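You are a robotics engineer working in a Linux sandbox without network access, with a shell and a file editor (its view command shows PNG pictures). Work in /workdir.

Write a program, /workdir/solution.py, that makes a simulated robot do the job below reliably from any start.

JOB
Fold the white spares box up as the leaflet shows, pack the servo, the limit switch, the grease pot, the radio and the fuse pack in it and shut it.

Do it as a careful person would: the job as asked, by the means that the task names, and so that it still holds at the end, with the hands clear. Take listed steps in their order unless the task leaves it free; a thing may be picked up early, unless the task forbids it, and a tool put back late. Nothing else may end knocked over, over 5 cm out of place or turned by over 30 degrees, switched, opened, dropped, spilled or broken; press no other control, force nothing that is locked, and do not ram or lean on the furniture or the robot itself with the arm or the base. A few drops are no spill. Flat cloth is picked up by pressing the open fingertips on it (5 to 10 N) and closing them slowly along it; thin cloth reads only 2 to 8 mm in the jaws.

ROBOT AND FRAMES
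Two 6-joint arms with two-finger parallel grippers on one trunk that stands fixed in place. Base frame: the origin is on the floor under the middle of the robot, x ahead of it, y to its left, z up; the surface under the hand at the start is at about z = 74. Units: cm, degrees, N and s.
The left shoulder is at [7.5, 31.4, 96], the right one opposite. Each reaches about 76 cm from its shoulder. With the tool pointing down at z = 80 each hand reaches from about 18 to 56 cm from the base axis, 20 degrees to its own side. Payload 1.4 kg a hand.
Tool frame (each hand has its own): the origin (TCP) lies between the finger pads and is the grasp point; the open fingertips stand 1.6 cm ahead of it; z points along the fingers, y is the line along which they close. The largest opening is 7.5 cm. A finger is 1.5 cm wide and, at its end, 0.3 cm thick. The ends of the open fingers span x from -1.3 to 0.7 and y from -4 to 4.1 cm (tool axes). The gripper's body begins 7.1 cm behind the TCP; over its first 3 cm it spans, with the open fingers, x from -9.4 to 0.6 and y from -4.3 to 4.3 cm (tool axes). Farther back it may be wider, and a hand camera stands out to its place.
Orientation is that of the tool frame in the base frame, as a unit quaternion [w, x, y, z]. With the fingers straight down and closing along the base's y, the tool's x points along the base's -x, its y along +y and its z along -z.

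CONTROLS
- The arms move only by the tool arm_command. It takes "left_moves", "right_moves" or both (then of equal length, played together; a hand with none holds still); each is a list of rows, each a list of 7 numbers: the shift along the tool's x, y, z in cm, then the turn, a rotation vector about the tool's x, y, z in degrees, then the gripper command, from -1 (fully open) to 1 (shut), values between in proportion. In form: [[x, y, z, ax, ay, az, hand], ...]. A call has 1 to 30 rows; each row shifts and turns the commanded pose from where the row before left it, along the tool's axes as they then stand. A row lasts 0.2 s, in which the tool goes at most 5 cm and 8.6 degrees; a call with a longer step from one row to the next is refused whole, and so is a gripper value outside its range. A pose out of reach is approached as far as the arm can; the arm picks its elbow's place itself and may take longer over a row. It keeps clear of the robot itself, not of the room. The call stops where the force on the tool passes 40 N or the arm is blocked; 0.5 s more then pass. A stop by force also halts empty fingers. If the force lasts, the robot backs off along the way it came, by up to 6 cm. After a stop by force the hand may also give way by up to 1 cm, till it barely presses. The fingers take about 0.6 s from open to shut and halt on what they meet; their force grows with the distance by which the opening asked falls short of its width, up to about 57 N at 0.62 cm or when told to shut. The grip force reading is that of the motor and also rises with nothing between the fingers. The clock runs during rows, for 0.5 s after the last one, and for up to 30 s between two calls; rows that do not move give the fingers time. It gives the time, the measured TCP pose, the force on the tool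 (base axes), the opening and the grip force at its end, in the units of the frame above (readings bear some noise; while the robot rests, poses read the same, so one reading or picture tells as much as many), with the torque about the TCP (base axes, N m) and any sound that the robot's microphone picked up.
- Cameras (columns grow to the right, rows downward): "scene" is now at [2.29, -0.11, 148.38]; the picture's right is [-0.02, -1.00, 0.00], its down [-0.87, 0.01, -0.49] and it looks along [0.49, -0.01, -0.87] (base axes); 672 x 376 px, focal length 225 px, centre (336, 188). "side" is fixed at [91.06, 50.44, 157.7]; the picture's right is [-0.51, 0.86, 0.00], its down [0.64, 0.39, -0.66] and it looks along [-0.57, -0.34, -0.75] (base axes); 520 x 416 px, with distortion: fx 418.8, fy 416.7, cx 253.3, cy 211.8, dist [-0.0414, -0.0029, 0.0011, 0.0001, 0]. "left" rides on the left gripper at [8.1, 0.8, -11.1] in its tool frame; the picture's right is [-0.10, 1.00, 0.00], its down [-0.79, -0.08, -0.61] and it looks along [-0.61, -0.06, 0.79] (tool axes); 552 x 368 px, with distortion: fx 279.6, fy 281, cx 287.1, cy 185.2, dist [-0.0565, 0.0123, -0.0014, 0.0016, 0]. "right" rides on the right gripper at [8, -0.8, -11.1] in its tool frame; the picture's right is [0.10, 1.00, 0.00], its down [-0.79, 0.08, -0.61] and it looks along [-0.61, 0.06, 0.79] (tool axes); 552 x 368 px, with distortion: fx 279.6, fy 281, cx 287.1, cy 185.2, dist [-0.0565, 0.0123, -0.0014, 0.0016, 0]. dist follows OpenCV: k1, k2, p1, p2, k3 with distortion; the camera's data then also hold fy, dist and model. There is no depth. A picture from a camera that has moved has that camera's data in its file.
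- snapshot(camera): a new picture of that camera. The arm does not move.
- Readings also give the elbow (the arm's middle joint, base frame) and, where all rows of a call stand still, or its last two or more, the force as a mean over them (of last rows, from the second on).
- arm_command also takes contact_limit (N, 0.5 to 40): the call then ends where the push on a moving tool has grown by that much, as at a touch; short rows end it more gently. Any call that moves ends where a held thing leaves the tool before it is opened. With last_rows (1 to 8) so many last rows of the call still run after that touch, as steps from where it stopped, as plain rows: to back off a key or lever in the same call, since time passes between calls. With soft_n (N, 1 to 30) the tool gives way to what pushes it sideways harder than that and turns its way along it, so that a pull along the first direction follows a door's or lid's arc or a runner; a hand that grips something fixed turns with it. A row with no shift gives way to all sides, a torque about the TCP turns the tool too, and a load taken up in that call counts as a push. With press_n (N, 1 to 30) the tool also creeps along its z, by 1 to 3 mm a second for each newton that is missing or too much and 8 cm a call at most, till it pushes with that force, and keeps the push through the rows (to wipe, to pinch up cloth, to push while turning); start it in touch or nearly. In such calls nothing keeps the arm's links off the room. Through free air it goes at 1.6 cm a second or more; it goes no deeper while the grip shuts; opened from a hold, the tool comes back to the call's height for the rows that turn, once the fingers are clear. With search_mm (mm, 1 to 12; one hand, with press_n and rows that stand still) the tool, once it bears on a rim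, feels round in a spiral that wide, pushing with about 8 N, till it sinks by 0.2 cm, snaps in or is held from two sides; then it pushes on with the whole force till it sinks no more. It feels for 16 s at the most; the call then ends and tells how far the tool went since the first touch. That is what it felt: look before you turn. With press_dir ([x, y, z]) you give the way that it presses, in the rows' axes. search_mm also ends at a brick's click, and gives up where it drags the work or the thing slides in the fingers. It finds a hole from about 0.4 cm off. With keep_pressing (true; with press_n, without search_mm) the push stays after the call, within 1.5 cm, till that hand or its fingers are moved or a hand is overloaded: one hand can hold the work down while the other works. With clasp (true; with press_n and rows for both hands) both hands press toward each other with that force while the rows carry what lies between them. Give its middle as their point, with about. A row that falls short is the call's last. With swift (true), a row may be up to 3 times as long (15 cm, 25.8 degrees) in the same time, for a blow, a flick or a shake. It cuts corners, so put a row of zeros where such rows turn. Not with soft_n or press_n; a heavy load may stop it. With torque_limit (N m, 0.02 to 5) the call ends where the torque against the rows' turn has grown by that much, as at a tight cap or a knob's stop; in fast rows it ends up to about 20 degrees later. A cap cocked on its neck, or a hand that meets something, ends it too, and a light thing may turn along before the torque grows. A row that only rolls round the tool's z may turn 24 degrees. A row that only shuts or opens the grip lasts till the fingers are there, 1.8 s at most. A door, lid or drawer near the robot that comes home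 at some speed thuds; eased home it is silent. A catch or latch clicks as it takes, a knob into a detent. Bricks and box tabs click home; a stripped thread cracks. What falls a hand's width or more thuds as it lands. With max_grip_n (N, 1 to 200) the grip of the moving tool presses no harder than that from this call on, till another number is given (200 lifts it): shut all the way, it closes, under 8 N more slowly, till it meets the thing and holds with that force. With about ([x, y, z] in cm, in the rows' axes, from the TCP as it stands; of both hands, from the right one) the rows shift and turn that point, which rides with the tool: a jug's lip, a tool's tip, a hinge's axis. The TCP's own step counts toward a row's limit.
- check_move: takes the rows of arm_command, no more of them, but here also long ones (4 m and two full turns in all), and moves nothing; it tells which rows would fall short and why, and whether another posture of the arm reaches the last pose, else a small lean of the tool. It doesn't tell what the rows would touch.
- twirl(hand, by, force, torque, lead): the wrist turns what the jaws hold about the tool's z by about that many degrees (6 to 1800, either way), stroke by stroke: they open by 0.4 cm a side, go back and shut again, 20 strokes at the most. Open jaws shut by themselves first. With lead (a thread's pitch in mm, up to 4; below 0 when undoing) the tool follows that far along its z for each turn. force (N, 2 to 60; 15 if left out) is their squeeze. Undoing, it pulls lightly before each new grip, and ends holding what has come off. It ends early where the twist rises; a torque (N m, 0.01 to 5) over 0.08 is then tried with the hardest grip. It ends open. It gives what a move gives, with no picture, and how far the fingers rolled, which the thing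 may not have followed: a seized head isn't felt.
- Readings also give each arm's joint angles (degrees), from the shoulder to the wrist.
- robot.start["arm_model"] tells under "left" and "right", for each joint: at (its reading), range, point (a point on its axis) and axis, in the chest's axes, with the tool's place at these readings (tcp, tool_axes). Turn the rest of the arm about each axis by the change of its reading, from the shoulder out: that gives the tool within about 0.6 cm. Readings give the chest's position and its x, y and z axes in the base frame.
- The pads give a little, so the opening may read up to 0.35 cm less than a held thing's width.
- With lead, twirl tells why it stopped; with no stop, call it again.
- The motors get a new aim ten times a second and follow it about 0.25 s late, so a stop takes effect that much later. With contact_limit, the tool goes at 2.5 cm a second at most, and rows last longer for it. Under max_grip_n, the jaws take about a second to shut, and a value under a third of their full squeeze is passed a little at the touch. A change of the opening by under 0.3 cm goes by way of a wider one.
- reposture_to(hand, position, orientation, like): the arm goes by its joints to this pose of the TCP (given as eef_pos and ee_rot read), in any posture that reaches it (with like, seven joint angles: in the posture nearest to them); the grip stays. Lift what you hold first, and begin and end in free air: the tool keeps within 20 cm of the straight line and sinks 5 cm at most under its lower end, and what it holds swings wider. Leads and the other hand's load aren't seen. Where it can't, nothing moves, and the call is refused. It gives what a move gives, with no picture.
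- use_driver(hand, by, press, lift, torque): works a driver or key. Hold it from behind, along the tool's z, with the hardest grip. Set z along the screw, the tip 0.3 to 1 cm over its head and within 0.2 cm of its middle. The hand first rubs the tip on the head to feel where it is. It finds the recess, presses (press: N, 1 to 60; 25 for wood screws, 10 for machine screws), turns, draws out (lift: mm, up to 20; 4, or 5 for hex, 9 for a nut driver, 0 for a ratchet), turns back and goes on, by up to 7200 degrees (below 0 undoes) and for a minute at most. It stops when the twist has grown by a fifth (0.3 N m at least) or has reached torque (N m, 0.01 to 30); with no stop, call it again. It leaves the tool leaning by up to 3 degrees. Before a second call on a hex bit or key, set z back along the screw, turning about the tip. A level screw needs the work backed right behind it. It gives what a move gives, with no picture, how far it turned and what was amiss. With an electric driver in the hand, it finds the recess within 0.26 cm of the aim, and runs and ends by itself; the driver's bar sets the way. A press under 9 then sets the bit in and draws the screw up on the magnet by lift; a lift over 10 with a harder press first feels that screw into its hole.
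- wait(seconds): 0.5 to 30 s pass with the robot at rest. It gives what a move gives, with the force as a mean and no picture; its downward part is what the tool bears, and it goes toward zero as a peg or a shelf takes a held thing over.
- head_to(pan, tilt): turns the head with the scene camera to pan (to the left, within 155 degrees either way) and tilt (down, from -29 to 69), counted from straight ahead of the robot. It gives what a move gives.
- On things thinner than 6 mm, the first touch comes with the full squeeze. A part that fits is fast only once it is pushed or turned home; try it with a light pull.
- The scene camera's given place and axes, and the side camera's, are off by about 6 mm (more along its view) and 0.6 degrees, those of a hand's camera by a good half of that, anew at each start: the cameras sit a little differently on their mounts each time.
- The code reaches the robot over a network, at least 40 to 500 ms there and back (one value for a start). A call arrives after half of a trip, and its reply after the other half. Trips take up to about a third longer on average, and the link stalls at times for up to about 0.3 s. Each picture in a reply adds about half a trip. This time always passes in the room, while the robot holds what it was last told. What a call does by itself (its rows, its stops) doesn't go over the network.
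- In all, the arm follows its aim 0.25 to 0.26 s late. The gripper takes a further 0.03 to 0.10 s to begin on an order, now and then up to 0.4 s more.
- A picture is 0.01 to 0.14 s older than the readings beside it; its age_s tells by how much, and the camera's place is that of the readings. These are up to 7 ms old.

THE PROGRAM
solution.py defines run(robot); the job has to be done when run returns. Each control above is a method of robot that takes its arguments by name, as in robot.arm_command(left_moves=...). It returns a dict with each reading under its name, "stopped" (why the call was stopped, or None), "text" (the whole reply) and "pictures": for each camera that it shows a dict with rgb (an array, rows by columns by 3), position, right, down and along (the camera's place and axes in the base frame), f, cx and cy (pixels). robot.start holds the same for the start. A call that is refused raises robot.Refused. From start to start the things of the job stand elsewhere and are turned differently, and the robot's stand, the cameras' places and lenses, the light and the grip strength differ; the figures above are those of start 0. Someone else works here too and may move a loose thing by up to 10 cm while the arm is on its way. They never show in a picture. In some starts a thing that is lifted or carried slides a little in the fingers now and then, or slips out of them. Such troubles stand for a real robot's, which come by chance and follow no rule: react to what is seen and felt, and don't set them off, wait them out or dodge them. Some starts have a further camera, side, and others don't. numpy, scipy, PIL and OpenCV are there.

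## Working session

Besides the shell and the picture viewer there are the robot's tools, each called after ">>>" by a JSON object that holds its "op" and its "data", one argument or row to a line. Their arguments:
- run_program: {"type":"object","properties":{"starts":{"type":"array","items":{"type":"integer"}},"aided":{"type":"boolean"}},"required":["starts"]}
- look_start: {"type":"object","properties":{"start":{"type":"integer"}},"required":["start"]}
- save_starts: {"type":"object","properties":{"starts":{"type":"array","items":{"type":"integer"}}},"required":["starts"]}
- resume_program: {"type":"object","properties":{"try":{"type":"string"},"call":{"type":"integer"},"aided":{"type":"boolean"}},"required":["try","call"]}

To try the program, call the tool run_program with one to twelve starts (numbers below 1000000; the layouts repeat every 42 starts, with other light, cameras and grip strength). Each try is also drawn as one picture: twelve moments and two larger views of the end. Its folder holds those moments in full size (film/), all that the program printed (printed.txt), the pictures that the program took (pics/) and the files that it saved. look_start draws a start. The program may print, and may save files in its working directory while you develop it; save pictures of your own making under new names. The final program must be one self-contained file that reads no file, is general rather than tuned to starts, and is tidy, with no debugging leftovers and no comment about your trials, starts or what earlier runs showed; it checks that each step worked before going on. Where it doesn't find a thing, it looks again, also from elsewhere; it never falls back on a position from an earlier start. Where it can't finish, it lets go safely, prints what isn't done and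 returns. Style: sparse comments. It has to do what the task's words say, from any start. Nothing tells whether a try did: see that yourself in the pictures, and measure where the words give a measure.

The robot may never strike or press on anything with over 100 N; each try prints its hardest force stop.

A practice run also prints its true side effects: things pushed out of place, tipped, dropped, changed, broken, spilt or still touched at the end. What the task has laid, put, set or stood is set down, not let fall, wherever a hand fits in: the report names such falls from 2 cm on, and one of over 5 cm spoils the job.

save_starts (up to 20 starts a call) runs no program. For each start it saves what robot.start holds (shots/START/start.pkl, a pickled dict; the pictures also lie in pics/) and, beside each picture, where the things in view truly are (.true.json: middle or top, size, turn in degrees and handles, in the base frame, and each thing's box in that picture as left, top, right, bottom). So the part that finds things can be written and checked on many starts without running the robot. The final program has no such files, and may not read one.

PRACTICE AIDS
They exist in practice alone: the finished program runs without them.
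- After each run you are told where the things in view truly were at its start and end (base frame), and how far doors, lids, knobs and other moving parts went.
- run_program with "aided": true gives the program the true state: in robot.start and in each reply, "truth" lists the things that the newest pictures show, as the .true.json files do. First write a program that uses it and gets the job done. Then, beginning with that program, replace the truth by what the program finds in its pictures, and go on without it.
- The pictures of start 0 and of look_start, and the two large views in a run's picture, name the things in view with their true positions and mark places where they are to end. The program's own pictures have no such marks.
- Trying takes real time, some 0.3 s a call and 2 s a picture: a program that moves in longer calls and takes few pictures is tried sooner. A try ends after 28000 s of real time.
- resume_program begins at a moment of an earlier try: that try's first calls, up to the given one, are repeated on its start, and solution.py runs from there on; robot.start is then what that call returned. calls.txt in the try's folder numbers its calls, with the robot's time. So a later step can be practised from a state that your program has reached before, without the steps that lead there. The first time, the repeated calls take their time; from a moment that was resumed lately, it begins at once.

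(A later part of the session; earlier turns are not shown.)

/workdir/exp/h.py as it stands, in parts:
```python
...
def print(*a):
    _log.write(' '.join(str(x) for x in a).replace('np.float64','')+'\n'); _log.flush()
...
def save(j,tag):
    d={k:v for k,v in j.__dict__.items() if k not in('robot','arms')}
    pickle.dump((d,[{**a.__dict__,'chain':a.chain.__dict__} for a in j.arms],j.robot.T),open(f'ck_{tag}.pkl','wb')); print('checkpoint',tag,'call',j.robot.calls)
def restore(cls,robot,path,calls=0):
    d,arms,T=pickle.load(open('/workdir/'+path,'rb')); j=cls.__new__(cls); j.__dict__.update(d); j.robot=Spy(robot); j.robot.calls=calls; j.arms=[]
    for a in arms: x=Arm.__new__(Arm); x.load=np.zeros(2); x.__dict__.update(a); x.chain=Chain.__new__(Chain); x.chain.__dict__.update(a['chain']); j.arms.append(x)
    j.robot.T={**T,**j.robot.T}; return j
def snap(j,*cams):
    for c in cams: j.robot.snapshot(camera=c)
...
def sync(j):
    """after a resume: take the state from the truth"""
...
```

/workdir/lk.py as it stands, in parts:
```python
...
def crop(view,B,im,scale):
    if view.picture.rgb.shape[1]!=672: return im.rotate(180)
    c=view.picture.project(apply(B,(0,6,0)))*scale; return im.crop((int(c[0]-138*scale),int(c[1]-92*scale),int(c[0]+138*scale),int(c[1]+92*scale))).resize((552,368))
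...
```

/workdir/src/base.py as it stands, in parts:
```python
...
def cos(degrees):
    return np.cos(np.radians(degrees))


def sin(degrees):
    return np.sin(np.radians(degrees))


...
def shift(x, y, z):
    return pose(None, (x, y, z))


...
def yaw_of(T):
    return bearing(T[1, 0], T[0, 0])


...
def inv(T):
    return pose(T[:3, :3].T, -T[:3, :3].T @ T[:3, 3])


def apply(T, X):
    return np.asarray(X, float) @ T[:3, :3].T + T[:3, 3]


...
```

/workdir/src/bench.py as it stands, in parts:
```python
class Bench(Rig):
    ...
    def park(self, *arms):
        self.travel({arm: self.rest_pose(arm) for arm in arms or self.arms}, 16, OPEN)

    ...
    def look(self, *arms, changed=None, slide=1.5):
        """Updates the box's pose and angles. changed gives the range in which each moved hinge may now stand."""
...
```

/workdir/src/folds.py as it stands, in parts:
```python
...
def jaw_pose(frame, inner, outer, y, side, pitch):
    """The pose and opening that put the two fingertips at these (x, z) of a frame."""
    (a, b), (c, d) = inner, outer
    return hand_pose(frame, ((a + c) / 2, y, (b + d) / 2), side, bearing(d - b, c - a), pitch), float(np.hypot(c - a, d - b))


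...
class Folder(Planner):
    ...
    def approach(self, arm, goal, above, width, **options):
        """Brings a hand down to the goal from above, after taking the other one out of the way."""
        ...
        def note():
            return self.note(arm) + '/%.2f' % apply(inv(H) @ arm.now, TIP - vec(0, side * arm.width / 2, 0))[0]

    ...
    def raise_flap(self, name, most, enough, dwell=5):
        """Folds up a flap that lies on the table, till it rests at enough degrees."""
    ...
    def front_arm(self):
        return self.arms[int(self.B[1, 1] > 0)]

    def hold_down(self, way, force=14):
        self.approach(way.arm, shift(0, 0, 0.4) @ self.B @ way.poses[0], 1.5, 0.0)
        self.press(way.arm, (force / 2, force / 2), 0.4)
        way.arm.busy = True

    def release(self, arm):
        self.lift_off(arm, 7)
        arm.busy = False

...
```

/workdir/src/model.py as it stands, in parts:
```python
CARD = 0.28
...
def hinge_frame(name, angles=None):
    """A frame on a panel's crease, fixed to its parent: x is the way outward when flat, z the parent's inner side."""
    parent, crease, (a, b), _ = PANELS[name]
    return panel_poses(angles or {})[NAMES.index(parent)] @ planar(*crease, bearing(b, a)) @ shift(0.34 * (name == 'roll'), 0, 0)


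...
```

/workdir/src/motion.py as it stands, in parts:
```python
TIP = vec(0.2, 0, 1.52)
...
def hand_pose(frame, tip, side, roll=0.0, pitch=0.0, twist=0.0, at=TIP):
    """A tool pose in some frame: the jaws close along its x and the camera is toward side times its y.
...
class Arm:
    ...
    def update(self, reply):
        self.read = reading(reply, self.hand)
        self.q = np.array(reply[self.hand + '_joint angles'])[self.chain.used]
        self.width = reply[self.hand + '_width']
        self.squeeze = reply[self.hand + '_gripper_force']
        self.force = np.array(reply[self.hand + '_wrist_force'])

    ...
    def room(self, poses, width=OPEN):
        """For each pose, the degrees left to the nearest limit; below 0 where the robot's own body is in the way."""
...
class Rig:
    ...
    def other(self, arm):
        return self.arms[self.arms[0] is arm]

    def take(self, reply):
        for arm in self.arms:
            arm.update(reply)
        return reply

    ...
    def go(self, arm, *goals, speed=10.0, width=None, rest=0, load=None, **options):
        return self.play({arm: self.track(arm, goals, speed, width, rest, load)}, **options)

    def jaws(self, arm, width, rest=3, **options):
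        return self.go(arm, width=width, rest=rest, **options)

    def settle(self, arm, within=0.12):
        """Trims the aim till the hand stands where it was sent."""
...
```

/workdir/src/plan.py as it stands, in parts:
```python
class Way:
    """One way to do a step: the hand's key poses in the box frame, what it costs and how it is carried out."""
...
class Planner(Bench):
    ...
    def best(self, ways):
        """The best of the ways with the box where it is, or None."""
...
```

View /workdir/start0/pics/000_scene.png

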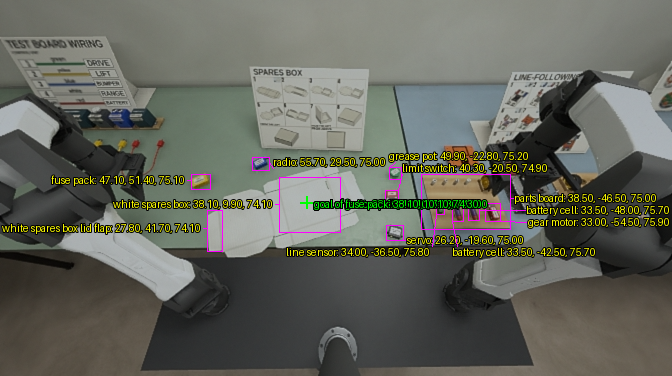

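```bash
cd /workdir; ./show; ls runs/047_start13 runs/047_start13/pics; cat runs/047_start13/printed.txt | tail -40; ls v
```

```text
/workdir/runs/047_start13
([40.7, 0.6, 74.1], -27.0, 0) [39.74  0.76] -26.91280228451563
{1: array([19.67, 35.72]), -1: array([41.75, 16.82])}
over 51,32,75,80,80/0/7.04/-3 [2.98 5.24 0.38 6.62] [-2.11  1.06 -2.6 ] [] None
[3.09 4.86]
touch 51,32,76,79,80/0/7.04/6 [2.95 4.79 0.38 6.28] [-6.96  5.1   6.3 ] [] None
drag 60 55,32,77,86,80/0/7.03/4 [ 2.5   5.03 -0.21  6.16] [-1.59  4.46  4.5 ] [] None
drag 70 62,32,73,85,80/0/7.04/3 [ 1.82  5.27 -0.96  6.3 ] [ 9.01 -3.39  2.6 ] [] None
drag 80 69,32,72,90,80/0/7.04/4 [ 1.04  5.5  -1.74  6.49] [10.14 -4.72  3.6 ] [] None
drag 90 75,32,70,96,80/0/7.04/5 [ 0.47  5.57 -2.35  6.55] [10.67 -4.68  4.6 ] [] None
centre 79,32,68,100,80/1/7.04/5 [-0.03  5.63 -2.84  6.59] [10.76 -4.41  4.6 ] [] None
centre 81,32,68,102,80/1/7.01/2 [-0.32  5.64 -3.15  6.6 ] [12.5  -3.64  2.3 ] [] None
press 74,35,69,92,80/1/7.06/13 [ 0.25  5.42 -2.56  5.78] [10.52 -1.95 12.8 ] [] None
press 70,39,72,87,80/2/7.07/17 [ 0.51  5.2  -2.3   5.42] [ 9.36 -1.64 17.3 ] [] None
press 70,40,72,87,80/2/7.07/24 [ 0.5   5.06 -2.31  5.27] [ 4.78  1.42 23.8 ] [] None
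press 70,42,72,87,80/2/7.07/25 [ 0.47  5.02 -2.33  5.15] [-0.43  5.27 24.7 ] [] None
press 70,43,72,87,80/2/7.08/24 [ 0.44  5.   -2.37  5.09] [ 8.49  1.62 24.2 ] [] None
press 70,44,71,87,80/2/7.09/25 [ 0.4   4.96 -2.4   5.03] [ 9.61  0.28 24.7 ] [] None
(-3.2, 4.5) 74,31,93,89,80/0/7.02/30 [-0.    4.94 -2.41  4.05] [ 0.27  7.43 29.8 ] [] None
(-2.6, 3.4) 83,36,99,89,80/2/7.05/33 [-1.03  4.74 -2.61  2.91] [-2.12  2.85 33.1 ] [] None
(-1.8, 3.2) 85,58,84,89,80/4/7.09/30 [-1.46  4.59 -2.57  2.5 ] [-0.85  0.58 30.  ] [] None
(-1.2, 3.2) 89,86,78,90,80/4/7.08/28 [-1.82  4.28 -2.31  2.28] [-4.02 -0.7  28.3 ] [] None
(-0.8, 3.2) 89,86,78,90,80/4/7.08/30 [-1.75  4.2  -1.82  2.27] [-3.4 -0.6 29.7] [] None
(-0.4, 3.2) 89,86,78,90,80/3/7.08/29 [-1.8   4.18 -1.47  2.28] [-4.43  0.33 29.2 ] [] None
(0, 3.2) 89,86,78,90,80/4/7.09/31 [-1.82  4.15 -1.34  2.26] [ 0.59 -0.71 31.1 ] [] None
up 53,44,69,83,84/0/7.02/-3 [-4.24  8.72 -5.51  6.69] [-0.5   0.53 -3.1 ] [] None
checkpoint seated call 476

runs/047_start13:
calls.txt
ck_seated.pkl
data.pkl
film
film.png
log.txt
pics
printed.txt
solution.py

runs/047_start13/pics:
482_right.json
482_right.png
483_left.json
483_left.png
484_right.json
484_right.png
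500_right.json
500_right.png
501_left.json
501_left.png
510_right.json
510_right.png
511_left.json
511_left.png
518_right.json
518_right.png
519_left.json
519_left.png
528_right.json
528_right.png
529_left.json
529_left.png
532_right.json
532_right.png
533_left.json
533_left.png
a.png
b.png
cal13.pkl
cal8.pkl
mos.npy
```

View /workdir/v/a.png

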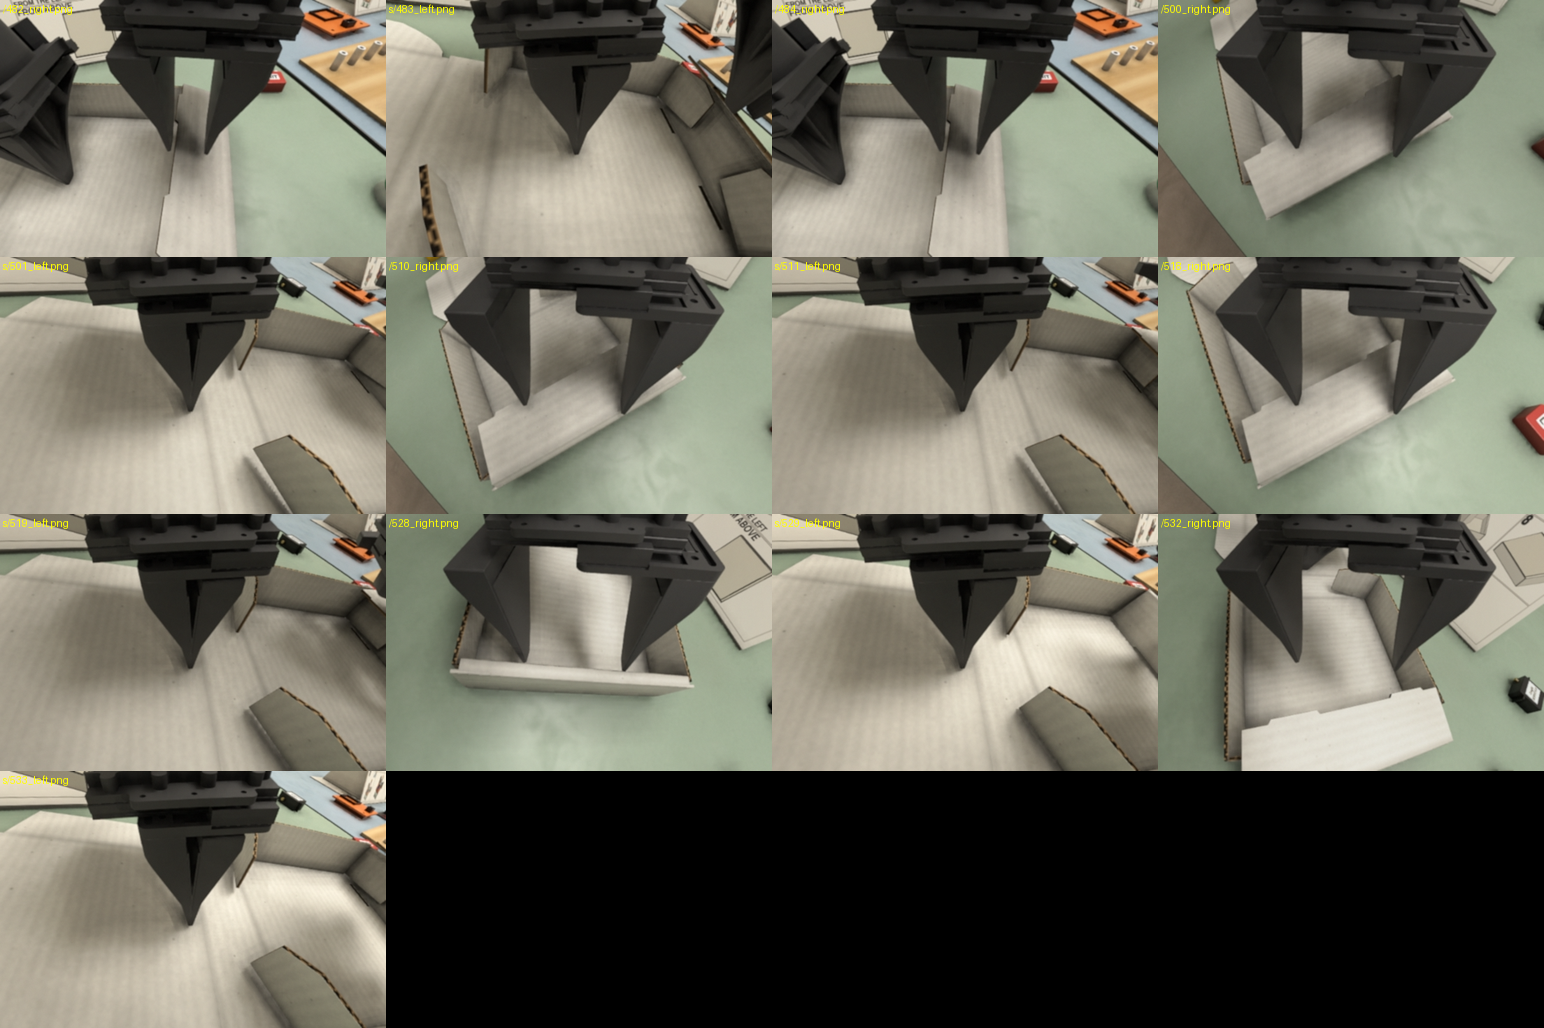

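```bash
cd /workdir; grep -E "stood|carried|look" runs/041_start13/log.txt | cut -c1-260; cat > exp/e25.py <<'EOF'
@guarded
def run(robot):
    j=restore(Folder,robot,'runs/045_start13/ck_tucked.pkl',427); L,R=j.arms
    for a in j.arms: a.update(j.robot.last)
    W=j.front_arm(); Hd=j.other(W)
    snap(j,'left','right'); T=j.robot.T; print(T['box'],j.B[:2,3],yaw_of(j.B))
    j.watch=('front','top','inner','front ear-','side-')
    j.angles.update(front=T['front'],roll=T['roll'])
    H=j.B@hinge_frame('front')
    j.release(Hd)
    hs=[Way(p/12,[hand_pose(hinge_frame('front'),(-24,0,CARD),s,15,p)],0.0,only=Hd) for s in (1,-1) for p in (0,14)]
    W.busy=True; j.hold_down(j.best(hs))
    rooms={s:W.room(np.array([hand_pose(H,(-.35,5*s,2),s,0,p) for p in (0,-20,-30)])) for s in (1,-1)}; print(rooms)
    side=max(rooms,key=lambda s:rooms[s].min())
    def P(a,b,p=0): return jaw_pose(H,a,b,5*side,side,p)
    def log(tag): print(tag,j.note(W),apply(inv(H)@W.now,TIP+np.outer((1,-1),(0,side*W.width/2,0)))[:,[0,2]].ravel(),W.force@H[:3,:3],j.robot.last.get('heard'))
    T0,w=P((2.5,6.9),(5.5,3.6)); j.approach(W,T0,3,w); log('start')
    j.go(W,P((-2.2,6.7),(0.8,3.6)),speed=3); j.settle(W); log('in')
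    for a in (90,110,125,140,155,170):
        tip=(-0.2-3.3*sin(a),5.4+3.3*cos(a)); out=(0.6 if a<120 else 0.35,min(3.8,max(tip[1]-0.5,2.2)))
        if j.go(W,P(tip,out),speed=3): break
        log(a)
    j.go(W,P((-0.9,2.6),(0.2,2.6)),speed=2); j.settle(W); log('near')
    snap(j,Hd.hand,'side')
    j.go(W,P((-0.9,3.6),(0.2,3.6),-30),speed=5); j.settle(W); log('pitched')
    snap(j,Hd.hand,'side')
    z=3.6
    while z>0.3 and W.force[2]<30:
        z-=0.3
        if j.go(W,P((-0.9,z),(0.2,z),-30),speed=2): break
        log('%.1f'%z)
    snap(j,Hd.hand,'side')
    j.jaws(W,0,rest=5,max_grip_n=15); log('shut')
    j.jaws(W,2.5,rest=4); log('open')
    j.go(W,shift(0,0,6)@W.goal); log('up')
    snap(j,Hd.hand,W.hand,'side')
    save(j,'seated')
EOF
./b2 exp/e25.py
```

```text
[299 541s] look   B=(38.9,0.2,-25.2) true(39.8,0.2,-26) side+=81/80 front ear+=72/72 back ear+=75/75 side-=80/79 front ear-=77/77 back ear-=64/64? share 0.60
[320 570s] look right roll B=(39.6,0.5,-25.0) true(40.4,0.4,-26) roll=2/13 side+=81/80 front ear+=72/73 back ear+=75/75? side-=80/79 front ear-=77/77 back ear-=64/64? share 0.51
[341 598s] look right roll B=(39.4,0.7,-25.3) true(40.4,0.5,-26) roll=10/17 side+=81/80 front ear+=73/73 back ear+=76/75? side-=80/79 front ear-=78/77 back ear-=64/64? share 0.54
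[361 624s] look right roll B=(39.8,0.7,-26.3) true(40.8,0.5,-27) roll=18/22 side+=81/80 front ear+=74/73 back ear+=76/75? side-=80/79 front ear-=79/77 back ear-=65/64? share 0.56
   stood 6,12,72,77,73,79,80/52/0.23/1
   carried 51,4,39,78,73,78,77/53/0.23/-2
   carried 77,-0,22,86,73,76,75/53/0.23/-4
[381 663s] look right front,roll,front ear+,front ear- B=(40.1,0.5,-26.1) true(40.7,0.6,-27) front=23/41 roll=69/38 side+=81/75 front ear+=74/73? back ear+=76/75 side-=80/76 front ear-=88/78 back ear-=65/64 share 0.51
```

>>> {"op": "resume_program", "data": {
  "try": "045_start13",
  "call": 427,
  "aided": true
}}

```text
start 13: the program ran to its end; ended at 785 s after 56 calls; force stops 0; side effects: spares roll is still touched; spares inner is still touched; spares lid is still touched; picture: runs/048_start13/film.png
truly, at the start (base frame, cm): white spares box middle [41.7, 1.5, 74.1], turned 18.0 degrees; servo middle [62.0, -21.9, 75.0], turned 0.0 degrees; white spares box inside top [41.7, 1.7, 74.3], turned 18.0 degrees; limit switch middle [46.9, -24.4, 74.9], turned -113.0 degrees; grease pot middle [27.3, -25.6, 75.2], turned -82.0 degrees; radio middle [28.4, 48.6, 75.0], turned -118.0 degrees; fuse pack middle [50.3, 37.4, 75.1], turned 163.0 degrees; white spares box left front ear middle [34.8, -13.0, 74.1], turned to -0.0 degrees (shut 90.0, open 0.0); white spares box wall top middle [46.1, -12.2, 74.1], turned to -0.0 degrees (shut 90.0, open 0.0); white spares box inner wall middle [47.0, -14.8, 74.1], turned to 0.0 degrees (shut 90.0, open 0.0); white spares box front wall middle [45.3, -9.5, 74.1], turned to -0.0 degrees (shut 90.0, open 0.0); white spares box left side middle [31.2, -1.8, 74.1], turned to 0.0 degrees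 (shut 90.0, open 0.0); line sensor middle [34.0, -36.5, 75.8], turned -90.0 degrees; long spacer middle [45.0, -36.4, 76.3], turned -90.0 degrees; white spares box lid flap middle [31.6, 33.3, 74.1], turned to 0.0 degrees (shut 90.0, open 0.0); white spares box right front ear middle [55.9, -6.3, 74.1], turned to -0.0 degrees (shut 90.0, open 0.0)
truly, at the end (base frame, cm): white spares box middle [40.2, 0.2, 74.1], turned -27.0 degrees; servo middle [62.0, -21.9, 75.0], turned 0.0 degrees; white spares box inside top [40.2, 0.4, 74.3], turned -27.0 degrees; limit switch middle [46.9, -24.4, 74.9], turned -113.0 degrees; grease pot middle [27.3, -25.6, 75.2], turned -82.0 degrees; radio middle [28.4, 48.6, 75.0], turned -118.0 degrees; fuse pack middle [50.3, 37.6, 75.1], turned 166.0 degrees; white spares box back wall middle [45.5, 10.6, 74.1], turned to -0.0 degrees (shut 90.0, open 0.0); white spares box wall top middle [37.1, -5.8, 78.8], turned to 35.4 degrees (shut 90.0, open 0.0); white spares box front wall middle [36.5, -7.0, 76.4], turned to 115.0 degrees (shut 90.0, open 0.0); white spares box inner wall middle [38.2, -3.6, 78.0], turned to 53.0 degrees (shut 90.0, open 0.0); white spares box left front ear middle [26.6, -3.6, 77.5], turned to 74.5 degrees (shut 90.0, open 0.0); white spares box lid middle [50.5, 20.4, 74.1], turned to 0.1 degrees (shut 90.0, open 0.0); white spares box left side middle [30.3, 5.3, 74.8], turned to 14.6 degrees (shut 90.0, open 0.0); white spares box right back ear middle [53.7, 4.0, 77.3], turned to 74.9 degrees (shut 90.0, open 0.0); white spares box left back ear middle [35.5, 13.9, 77.2], turned to 64.2 degrees (shut 90.0, open 0.0)
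truly, parts that move: white spares box left front ear turns from 90 (shut) to 0 (open) degrees: -0 at the start, -0 to 158.8 on the way, 74.5 at the end; white spares box wall top turns from 90 (shut) to 0 (open) degrees: -0 at the start, -0 to 40.9 on the way, 35.4 at the end; white spares box inner wall turns from 90 (shut) to 0 (open) degrees: 0 at the start, 0 to 74.1 on the way, 53 at the end; white spares box front wall turns from 90 (shut) to 0 (open) degrees: -0 at the start, -0 to 142.3 on the way, 115 at the end; white spares box left side turns from 90 (shut) to 0 (open) degrees: 0 at the start, 0 to 80.3 on the way, 14.6 at the end; white spares box lid flap turns from 90 (shut) to 0 (open) degrees: 0 at the start, 0 to 0 on the way, 0 at the end; white spares box right front ear turns from 90 (shut) to 0 (open) degrees: -0 at the start, -0 to 79.8 on the way, 79.7 at the end; white spares box back wall turns from 90 (shut) to 0 (open) degrees: 0.1 at the start, -0.1 to 0.1 on the way, -0 at the end
```

```bash
cd /workdir; ./show
```

```text
/workdir/runs/048_start13
([40.7, 0.6, 74.1], -27.0, 0) [39.74  0.76] -26.91280228451563
{1: array([ 1.94,  9.53, 12.55]), -1: array([18.46, 34.68, 29.07])}
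start 52,32,74,80,80/0/4.47/-3 [5.49 3.53 2.51 6.86] [-2.78  0.61 -2.7 ] None
in 93,26,63,108,80/0/4.25/21 [-0.2   4.59 -2.75  7.99] [11.4   0.52 21.  ] None
90 103,23,55,150,71/0/4.27/22 [-1.45  4.43 -5.15  6.55] [ 7.2   0.85 22.1 ] None
110 109,23,54,154,63/0/3.91/24 [-1.54  4.11 -5.31  5.16] [-0.55  1.96 24.4 ] None
125 118,25,59,158,51/0/3.22/26 [-2.16  3.46 -5.24  4.4 ] [-0.26 -0.58 26.2 ] None
140 125,25,59,159,42/0/2.58/26 [-2.47  3.14 -4.9   4.02] [ 0.05 -0.54 25.5 ] None
155 129,24,55,155,33/0/1.93/25 [-2.85  2.95 -4.7   3.51] [ 0.58  0.41 24.6 ] None
170 136,22,48,154,16/0/1.06/23 [-3.26  2.65 -4.31  2.8 ] [-0.32  1.52 23.4 ] None
near 138,24,58,142,10/0/1.05/19 [-3.49  2.81 -4.52  3.02] [-5.33  2.11 19.3 ] None
pitched 134,35,54,137,10/5/1.24/11 [-2.09  3.59 -3.32  3.77] [-5.71 -1.56 10.9 ] None
3.3 134,35,54,137,10/5/1.26/12 [-2.1   3.54 -3.35  3.72] [-4.96 -1.28 12.1 ] None
3.0 134,35,54,137,10/6/1.25/14 [-2.07  3.49 -3.3   3.67] [-4.07 -0.16 14.4 ] None
2.7 134,35,54,137,10/6/1.25/15 [-1.99  3.44 -3.22  3.61] [-5.15  1.31 14.8 ] None
2.4 135,35,52,138,10/7/1.26/18 [-2.    3.35 -3.24  3.53] [-6.02  3.68 18.3 ] None
2.1 136,36,48,140,10/7/1.26/19 [-2.08  3.24 -3.32  3.42] [-4.3   0.73 19.3 ] None
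1.8 137,36,46,141,10/7/1.28/21 [-2.11  3.17 -3.37  3.35] [-3.73  3.38 21.1 ] None
1.5 137,36,45,141,10/8/1.30/22 [-2.1   3.12 -3.38  3.3 ] [-6.66  6.71 22.3 ] None
1.2 138,37,43,142,10/8/1.30/24 [-2.11  3.06 -3.39  3.25] [-3.61  4.9  24.4 ] None
0.9 138,38,40,142,9/10/1.31/26 [-2.15  2.97 -3.44  3.15] [-2.72  5.57 26.2 ] None
0.6 139,40,37,142,8/10/1.31/28 [-2.15  2.93 -3.44  3.12] [-2.59  6.87 28.4 ] None
0.3 140,41,34,142,5/8/1.29/28 [-2.16  2.78 -3.43  2.96] [-4.25  7.93 28.  ] None
0.0 141,40,33,96,2/6/1.29/28 [-2.15  2.53 -3.42  2.7 ] [-2.9   6.15 27.7 ] None
shut 142,41,30,92,0/25/1.04/29 [-2.27  2.55 -3.3   2.7 ] [-5.34 10.07 28.6 ] None
open 142,40,30,92,-0/2/2.57/29 [-0.88  2.38 -3.42  2.65] [-0.62  6.08 28.7 ] None
up 118,35,52,78,15/1/2.57/1 [ 0.52  4.91 -2.05  5.08] [-6.6   3.94  0.6 ] None
checkpoint seated call 483
```

```bash
cd /workdir; python3 - <<'EOF'
s=open('exp/e25.py').read()
s=s.replace("""    T0,w=P((2.5,6.9),(5.5,3.6)); j.approach(W,T0,3,w); log('start')
    j.go(W,P((-2.2,6.7),(0.8,3.6)),speed=3); j.settle(W); log('in')
""","""    T0,w=P((0.5,7.0),(4.8,2.3)); j.approach(W,T0,3,w); log('start')
    j.go(W,P((-2.2,6.9),(1.5,2.6)),speed=3); log('half')
    j.go(W,P((-2.4,6.7),(0.8,3.0)),speed=3); j.settle(W); log('in')
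    if W.force[2]>12: return
""").replace("min(3.8,max(tip[1]-0.5,2.2))","min(3.0,max(tip[1]-0.5,2.2))")
open('exp/e25.py','w').write(s)
EOF
./b2 exp/e25.py
```

```text
(no output)
```

>>> {"op": "resume_program", "data": {
  "try": "045_start13",
  "call": 427,
  "aided": true
}}

```text
start 13: the program ran to its end; ended at 784 s after 58 calls; force stops 0; side effects: spares roll is still touched; spares inner is still touched; spares lid is still touched; picture: runs/049_start13/film.png
truly, at the start (base frame, cm): white spares box middle [41.7, 1.5, 74.1], turned 18.0 degrees; servo middle [62.0, -21.9, 75.0], turned 0.0 degrees; white spares box inside top [41.7, 1.7, 74.3], turned 18.0 degrees; limit switch middle [46.9, -24.4, 74.9], turned -113.0 degrees; grease pot middle [27.3, -25.6, 75.2], turned -82.0 degrees; radio middle [28.4, 48.6, 75.0], turned -118.0 degrees; fuse pack middle [50.3, 37.4, 75.1], turned 163.0 degrees; white spares box left front ear middle [34.8, -13.0, 74.1], turned to -0.0 degrees (shut 90.0, open 0.0); white spares box wall top middle [46.1, -12.2, 74.1], turned to -0.0 degrees (shut 90.0, open 0.0); white spares box inner wall middle [47.0, -14.8, 74.1], turned to 0.0 degrees (shut 90.0, open 0.0); white spares box front wall middle [45.3, -9.5, 74.1], turned to -0.0 degrees (shut 90.0, open 0.0); white spares box left side middle [31.2, -1.8, 74.1], turned to 0.0 degrees (shut 90.0, open 0.0); line sensor middle [34.0, -36.5, 75.8], turned -90.0 degrees; long spacer middle [45.0, -36.4, 76.3], turned -90.0 degrees; white spares box lid flap middle [31.6, 33.3, 74.1], turned to 0.0 degrees (shut 90.0, open 0.0); white spares box right front ear middle [55.9, -6.3, 74.1], turned to -0.0 degrees (shut 90.0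, open 0.0)
truly, at the end (base frame, cm): white spares box middle [40.4, 0.4, 74.5], turned -27.0 degrees; servo middle [62.0, -21.9, 75.0], turned 0.0 degrees; white spares box inside top [40.5, 0.6, 74.6], turned -27.0 degrees; limit switch middle [46.9, -24.4, 74.9], turned -113.0 degrees; grease pot middle [27.3, -25.6, 75.2], turned -82.0 degrees; radio middle [28.4, 48.6, 75.0], turned -118.0 degrees; fuse pack middle [50.3, 37.4, 75.1], turned 163.0 degrees; white spares box back wall middle [45.8, 10.8, 74.2], turned to 1.6 degrees (shut 90.0, open 0.0); white spares box wall top middle [36.0, -8.1, 79.9], turned to 38.9 degrees (shut 90.0, open 0.0); white spares box left front ear middle [31.1, -4.6, 77.4], turned to 88.2 degrees (shut 90.0, open 0.0); white spares box inner wall middle [37.2, -5.9, 79.5], turned to 76.1 degrees (shut 90.0, open 0.0); white spares box front wall middle [36.1, -8.0, 77.2], turned to 80.3 degrees (shut 90.0, open 0.0); white spares box lid middle [50.9, 20.6, 74.1], turned to 0.2 degrees (shut 90.0, open 0.0); white spares box left back ear middle [39.4, 12.4, 76.8], turned to 64.2 degrees (shut 90.0, open 0.0); white spares box right back ear middle [50.4, 6.1, 76.8], turned to 74.9 degrees (shut 90.0, open 0.0); white spares box right front ear middle [41.7, -10.1, 77.4], turned to 88.2 degrees (shut 90.0, open 0.0)
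truly, parts that move: white spares box left front ear turns from 90 (shut) to 0 (open) degrees: -0 at the start, -0 to 95.7 on the way, 88.2 at the end; white spares box wall top turns from 90 (shut) to 0 (open) degrees: -0 at the start, -0 to 69.1 on the way, 38.9 at the end; white spares box inner wall turns from 90 (shut) to 0 (open) degrees: 0 at the start, 0 to 122 on the way, 76.1 at the end; white spares box front wall turns from 90 (shut) to 0 (open) degrees: -0 at the start, -0 to 90.5 on the way, 80.3 at the end; white spares box left side turns from 90 (shut) to 0 (open) degrees: 0 at the start, 0 to 88.3 on the way, 85.5 at the end; white spares box lid flap turns from 90 (shut) to 0 (open) degrees: 0 at the start, 0 to 0 on the way, 0 at the end; white spares box right front ear turns from 90 (shut) to 0 (open) degrees: -0 at the start, -0 to 90 on the way, 88.2 at the end; white spares box back wall turns from 90 (shut) to 0 (open) degrees: 0.1 at the start, -0.9 to 1.9 on the way, 1.6 at the end
```

```bash
cd /workdir; ./show
```

```text
/workdir/runs/049_start13
([40.7, 0.6, 74.1], -27.0, 0) [39.74  0.76] -26.91280228451563
{1: array([ 1.94,  9.53, 12.55]), -1: array([18.46, 34.68, 29.07])}
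start 52,32,74,80,80/0/6.37/-4 [4.81 2.32 0.52 7.03] [-3.36  0.65 -4.1 ] None
half 58,31,73,81,79/0/5.73/4 [ 1.8   2.7  -1.91  7.07] [2.77 0.29 4.4 ] None
in 74,29,68,86,79/1/4.89/0 [ 0.88  2.91 -2.36  6.58] [ 5.79 -3.23  0.1 ] None
90 86,27,66,96,79/1/4.89/1 [ 0.19  3.46 -3.97  6.02] [ 5.61 -2.87  1.2 ] None
110 90,21,78,95,80/1/4.17/3 [ 0.12  3.66 -3.81  5.05] [ 5.52 -2.69  3.1 ] None
125 90,21,92,91,82/5/3.44/5 [ 0.04  3.7  -3.35  4.28] [ 6.18 -1.8   5.3 ] None
140 89,23,101,90,83/6/2.81/17 [ 0.11  3.35 -2.64  3.89] [ 5.94  0.66 16.9 ] None
155 89,28,109,90,84/24/2.25/17 [ 0.09  3.25 -2.14  3.53] [ 8.04  2.06 17.2 ] None
170 90,36,112,90,85/39/1.81/12 [ 0.04  3.31 -1.77  3.29] [ 7.06  1.56 12.4 ] None
   !! 457 stopped in row 1 (right hand): the held thing left the tool; the commanded pose is now the measured one []
near 90,52,119,90,88/2/1.22/-0 [ 0.1   2.75 -1.12  2.77] [ 4.08 -1.85 -0.1 ] None
pitched 90,52,120,90,88/4/1.19/-0 [ 0.3   3.91 -0.89  3.9 ] [ 4.13 -3.28 -0.4 ] None
3.3 90,52,120,90,88/3/1.18/2 [ 0.33  3.74 -0.85  3.73] [ 4.54 -4.31  2.1 ] None
3.0 90,52,120,90,88/3/1.18/4 [ 0.35  3.5  -0.83  3.49] [0.09 0.05 3.8 ] None
2.7 90,52,120,90,88/3/1.17/2 [ 0.41  3.22 -0.76  3.2 ] [ 2.6  -1.82  2.3 ] None
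2.4 90,52,120,90,88/3/1.17/6 [ 0.46  3.02 -0.71  3.  ] [ 2.16 -2.27  6.1 ] None
2.1 90,53,120,90,88/3/1.17/12 [ 0.45  2.95 -0.72  2.93] [ 5.76 -5.15 11.6 ] None
1.8 90,54,119,90,88/3/1.18/15 [ 0.45  2.91 -0.73  2.88] [-2.25  1.78 14.8 ] None
1.5 90,55,118,90,88/3/1.18/18 [ 0.46  2.86 -0.72  2.83] [ 2.92 -1.55 18.1 ] None
1.2 90,58,115,90,88/4/1.19/23 [ 0.43  2.75 -0.76  2.72] [ 1.3  -0.57 22.7 ] None
0.9 90,63,111,90,88/5/1.19/25 [ 0.58  2.65 -0.61  2.62] [ 1.3  -0.13 25.1 ] None
0.6 90,69,106,90,88/4/1.17/28 [ 0.6   2.53 -0.57  2.5 ] [ 1.12  0.45 27.8 ] None
0.3 90,69,105,90,88/4/1.17/28 [ 0.73  2.3  -0.44  2.26] [ 1.97 -1.02 28.5 ] None
0.0 90,69,105,90,88/4/1.17/32 [ 0.74  2.18 -0.43  2.14] [-0.41  0.58 31.7 ] None
shut 90,69,106,90,88/19/1.10/32 [ 0.76  2.17 -0.34  2.13] [ 3.59 -2.66 32.3 ] None
open 90,63,104,90,88/0/2.52/2 [ 1.4   3.17 -1.12  3.09] [-1.02 -0.63  2.  ] None
up 83,41,82,90,86/1/2.54/-3 [ 0.76  5.89 -1.77  5.89] [ 0.62  0.76 -3.  ] None
checkpoint seated call 485
```

```bash
cd /workdir; ls runs/049_start13/pics | grep png; python3 - <<'EOF'
from PIL import Image
import glob
f=sorted(glob.glob('/workdir/runs/049_start13/pics/*.png'))
s=[x for x in f if 'side' in x]; l=[x for x in f if 'left' in x]
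W=Image.new('RGB',(1500,900))
for i,x in enumerate(s[:3]): W.paste(Image.open(x).crop((150,110,350,290)).resize((500,450),Image.LANCZOS),(500*i,0))
for i,x in enumerate(l[1:4]): W.paste(Image.open(x).rotate(180).crop((300,0,552,227)).resize((500,450),Image.LANCZOS),(500*i,450))
W.save('/workdir/v/a.png')
EOF
```

```text
483_right.png
484_left.png
485_right.png
514_left.png
515_side.png
521_left.png
522_side.png
535_left.png
536_side.png
540_left.png
541_right.png
542_side.png
```

View /workdir/v/a.png

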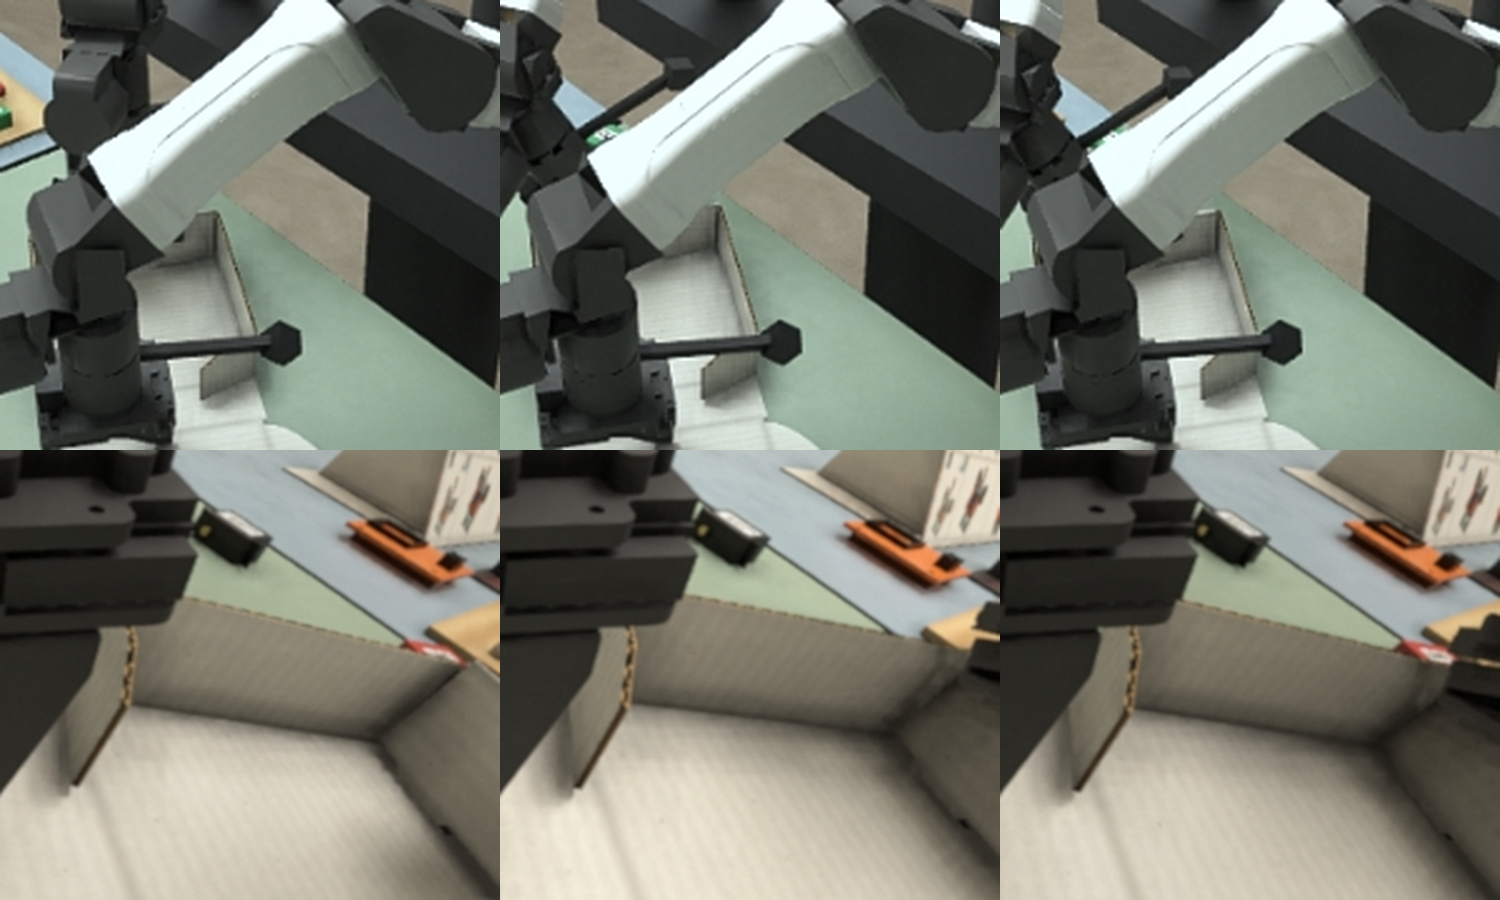

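```bash
cd /workdir; python3 - <<'EOF'
s=open('exp/e25.py').read()
a=s.index("    j.go(W,P((-0.9,2.6)"); b=s.index("    j.jaws(W,2.5")
s=s[:a]+"""    j.go(W,P((-0.9,2.6),(0.2,2.6)),speed=2); j.settle(W); log('near')
    j.jaws(W,0,rest=5,max_grip_n=25); log('shut'); j.take(j.robot.wait(seconds=3)); log('waited')
    j.jaws(W,1.2,rest=3)
    j.go(W,P((-1.0,3.3),(0.2,3.3),-30),speed=5); j.settle(W); log('pitched')
    j.jaws(W,0,rest=6,max_grip_n=10); log('shut')
    for k in range(16):
        if W.force[2]<31: j.go(W,shift(0,0,-0.3)@W.goal,speed=2)
        else: j.take(j.robot.wait(seconds=3))
        log(k)
    snap(j,Hd.hand)
    j.go(W,shift(0,0,2)@W.goal); log('eased')
"""+s[b:]
s=s.replace("shift(0,0,6)","shift(0,0,7)")
open('exp/e25.py','w').write(s)
EOF
./b2 exp/e25.py
```

```text
(no output)
```

>>> {"op": "resume_program", "data": {
  "try": "045_start13",
  "call": 427,
  "aided": true
}}

```text
start 13: the program ran to its end; ended at 804 s after 57 calls; force stops 0; side effects: spares lid is still touched; picture: runs/050_start13/film.png
truly, at the start (base frame, cm): white spares box middle [41.7, 1.5, 74.1], turned 18.0 degrees; servo middle [62.0, -21.9, 75.0], turned 0.0 degrees; white spares box inside top [41.7, 1.7, 74.3], turned 18.0 degrees; limit switch middle [46.9, -24.4, 74.9], turned -113.0 degrees; grease pot middle [27.3, -25.6, 75.2], turned -82.0 degrees; radio middle [28.4, 48.6, 75.0], turned -118.0 degrees; fuse pack middle [50.3, 37.4, 75.1], turned 163.0 degrees; white spares box left front ear middle [34.8, -13.0, 74.1], turned to -0.0 degrees (shut 90.0, open 0.0); white spares box wall top middle [46.1, -12.2, 74.1], turned to -0.0 degrees (shut 90.0, open 0.0); white spares box inner wall middle [47.0, -14.8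, 74.1], turned to 0.0 degrees (shut 90.0, open 0.0); white spares box front wall middle [45.3, -9.5, 74.1], turned to -0.0 degrees (shut 90.0, open 0.0); white spares box left side middle [31.2, -1.8, 74.1], turned to 0.0 degrees (shut 90.0, open 0.0); line sensor middle [34.0, -36.5, 75.8], turned -90.0 degrees; long spacer middle [45.0, -36.4, 76.3], turned -90.0 degrees; white spares box lid flap middle [31.6, 33.3, 74.1], turned to 0.0 degrees (shut 90.0, open 0.0); white spares box right front ear middle [55.9, -6.3, 74.1], turned to -0.0 degrees (shut 90.0, open 0.0)
truly, at the end (base frame, cm): white spares box middle [40.9, 0.6, 74.1], turned -27.0 degrees; servo middle [62.0, -21.9, 75.0], turned 0.0 degrees; white spares box inside top [40.9, 0.7, 74.3], turned -27.0 degrees; limit switch middle [46.9, -24.4, 74.9], turned -113.0 degrees; grease pot middle [27.3, -25.6, 75.2], turned -82.0 degrees; radio middle [28.4, 48.6, 75.0], turned -118.0 degrees; fuse pack middle [50.3, 37.4, 75.1], turned 163.0 degrees; white spares box back wall middle [46.2, 10.9, 74.1], turned to -0.0 degrees (shut 90.0, open 0.0); white spares box wall top middle [36.8, -7.3, 79.1], turned to 86.8 degrees (shut 90.0, open 0.0); white spares box lid middle [51.2, 20.8, 74.1], turned to 0.0 degrees (shut 90.0, open 0.0); white spares box left back ear middle [39.9, 12.3, 76.6], turned to 64.2 degrees (shut 90.0, open 0.0); white spares box right back ear middle [50.6, 6.3, 76.6], turned to 74.9 degrees (shut 90.0, open 0.0); white spares box inner wall middle [37.0, -6.9, 76.7], turned to 92.3 degrees (shut 90.0, open 0.0); white spares box front wall middle [36.7, -7.6, 76.6], turned to 89.4 degrees (shut 90.0, open 0.0); white spares box right front ear middle [41.9, -9.9, 76.6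], turned to 89.6 degrees (shut 90.0, open 0.0); white spares box left side middle [33.1, 4.6, 76.6], turned to 89.2 degrees (shut 90.0, open 0.0)
truly, parts that move: white spares box left front ear turns from 90 (shut) to 0 (open) degrees: -0 at the start, -0 to 95.1 on the way, 89.6 at the end; white spares box wall top turns from 90 (shut) to 0 (open) degrees: -0 at the start, -0 to 88.5 on the way, 86.8 at the end; white spares box inner wall turns from 90 (shut) to 0 (open) degrees: 0 at the start, 0 to 121.9 on the way, 92.3 at the end; white spares box front wall turns from 90 (shut) to 0 (open) degrees: -0 at the start, -0 to 90.8 on the way, 89.4 at the end; white spares box left side turns from 90 (shut) to 0 (open) degrees: 0 at the start, 0 to 89.2 on the way, 89.2 at the end; white spares box lid flap turns from 90 (shut) to 0 (open) degrees: 0 at the start, 0 to 0 on the way, 0 at the end; white spares box right front ear turns from 90 (shut) to 0 (open) degrees: -0 at the start, -0 to 90 on the way, 89.6 at the end; white spares box back wall turns from 90 (shut) to 0 (open) degrees: 0.1 at the start, -1 to 1.2 on the way, -0 at the end
```

```bash
cd /workdir; ./show
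```

```text
/workdir/runs/050_start13
([40.7, 0.6, 74.1], -27.0, 0) [39.74  0.76] -26.91280228451563
{1: array([ 1.94,  9.53, 12.55]), -1: array([18.46, 34.68, 29.07])}
start 52,32,74,80,80/0/6.36/-5 [4.7  2.29 0.44 7.02] [-2.92  1.55 -4.8 ] None
half 57,31,73,81,79/0/5.63/3 [ 1.73  2.67 -1.92  6.95] [3.04 0.2  3.4 ] None
in 74,29,68,86,78/1/4.90/-2 [ 0.88  2.84 -2.36  6.52] [ 3.91 -2.61 -2.  ] None
90 85,27,67,95,79/1/4.90/-0 [ 0.24  3.42 -3.94  5.97] [ 5.74 -3.14 -0.1 ] None
110 88,22,79,92,80/1/4.09/2 [ 0.2   3.61 -3.66  4.97] [ 6.28 -2.42  2.4 ] None
125 91,24,88,93,82/3/3.35/6 [-0.02  3.74 -3.32  4.34] [ 6.81 -1.93  5.8 ] None
140 90,22,97,91,82/14/2.91/17 [ 0.11  3.46 -2.74  4.02] [ 1.28  2.33 16.8 ] None
155 89,22,107,89,83/46/2.51/18 [ 0.08  3.4  -2.4   3.74] [ 6.88  1.92 17.6 ] None
170 90,31,112,90,85/38/1.92/15 [ 0.06  3.45 -1.86  3.42] [ 6.2   2.36 15.1 ] None
   !! 455 stopped in row 1 (right hand): the held thing left the tool; the commanded pose is now the measured one []
near 90,52,118,90,88/3/1.19/2 [ 0.08  3.1  -1.11  3.12] [ 1.71 -0.93  2.2 ] None
shut 91,55,122,90,88/23/0.87/2 [ 0.03  3.09 -0.84  3.09] [ 4.17 -1.14  1.5 ] None
waited 90,56,122,90,88/22/0.87/1 [ 0.03  3.09 -0.84  3.1 ] [ 2.69 -0.43  1.4 ] None
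   !! 460 stopped in row 1 (right hand): the held thing left the tool; the commanded pose is now the measured one []
pitched 90,52,120,90,88/3/1.22/-0 [ 0.28  3.15 -0.94  3.14] [-0.44 -0.67 -0.4 ] None
shut 90,54,121,90,88/9/1.01/1 [ 0.23  3.14 -0.78  3.13] [-0.36  0.27  0.6 ] None
0 90,54,121,90,88/8/1.00/4 [ 0.24  3.09 -0.76  3.08] [ 6.29 -4.66  4.4 ] None
1 90,55,121,90,88/8/0.99/8 [ 0.24  3.09 -0.75  3.08] [ 5.56 -2.11  7.5 ] None
2 90,56,121,90,88/8/0.99/12 [ 0.23  3.   -0.76  2.99] [ 4.04 -2.88 11.7 ] None
3 90,56,120,90,88/8/0.98/14 [ 0.22  2.94 -0.76  2.92] [ 2.51 -1.19 14.5 ] None
4 90,57,120,90,88/6/0.98/20 [ 0.22  2.86 -0.76  2.85] [ 2.43 -2.13 19.6 ] None
5 90,60,119,90,88/8/0.93/22 [ 0.35  2.76 -0.58  2.74] [-2.38  2.04 21.7 ] None
6 90,61,119,90,88/8/0.90/25 [ 0.36  2.68 -0.54  2.67] [-0.37  1.38 25.4 ] None
7 90,68,112,90,88/9/0.94/28 [ 0.38  2.56 -0.56  2.55] [ 2.11 -0.61 27.6 ] None
8 90,76,104,90,88/10/0.95/27 [ 0.46  2.33 -0.49  2.31] [ 0.13  0.18 27.4 ] None
   ♪ 471 ['heard: click, click'] ['stopped', 'text', 'time', "right joints allow a turn about the tool's z of", 'chest position', 'chest axes', 'head pan, tilt', 'heard', 'stops so far', 'truth', 'pictures']
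9 90,80,100,90,88/10/0.95/30 [ 0.52  2.13 -0.43  2.12] [-2.08  2.98 30.  ] click, click
10 90,81,99,90,88/10/0.95/35 [ 0.55  2.08 -0.4   2.06] [ 3.5  -2.26 35.  ] None
11 90,84,97,90,88/10/0.95/34 [ 0.53  2.06 -0.42  2.04] [ 0.41 -1.25 34.3 ] None
12 90,88,93,90,88/10/0.95/33 [ 0.53  2.01 -0.42  1.99] [ 0.26  0.58 33.4 ] None
13 90,88,92,90,88/10/0.95/34 [ 0.52  2.01 -0.43  1.99] [ 1.25  0.19 33.9 ] None
14 90,88,92,90,88/10/0.95/33 [ 0.52  2.01 -0.43  1.99] [ 0.76 -0.4  33.2 ] None
15 90,88,92,90,88/10/0.95/34 [ 0.52  2.01 -0.43  1.99] [ 0.76 -0.17 33.9 ] None
eased 90,88,92,90,88/10/0.95/12 [ 0.22  2.68 -0.73  2.68] [-4.32  4.09 11.9 ] None
open 90,87,92,90,88/0/2.52/2 [ 1.14  2.93 -1.38  2.91] [0.53 1.61 2.  ] None
up 89,87,92,90,88/0/2.53/-3 [ 0.81  8.52 -1.71  8.55] [ 0.17  1.21 -3.4 ] None
checkpoint seated call 484
```

```bash
cd /workdir; cat > exp/e26.py <<'EOF'
@guarded
def run(robot):
    j=restore(Folder,robot,'runs/050_start13/ck_seated.pkl',484); L,R=j.arms
    for a in j.arms: a.update(j.robot.last)
    j.release(L); R.busy=False; j.angles.update(front=90,roll=180); j.park()
    sync(j)
    snap(j,'side')
    todo=['wing+','wing-','flap']
    for n in todo:
        j.watch=(n,'lid','back'); j.raise_flap(n,160,84)
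        save(j,n)
    j.park(); j.look(); snap(j,'side'); save(j,'flaps')
EOF
./b2 exp/e26.py
```

```text
(no output)
```

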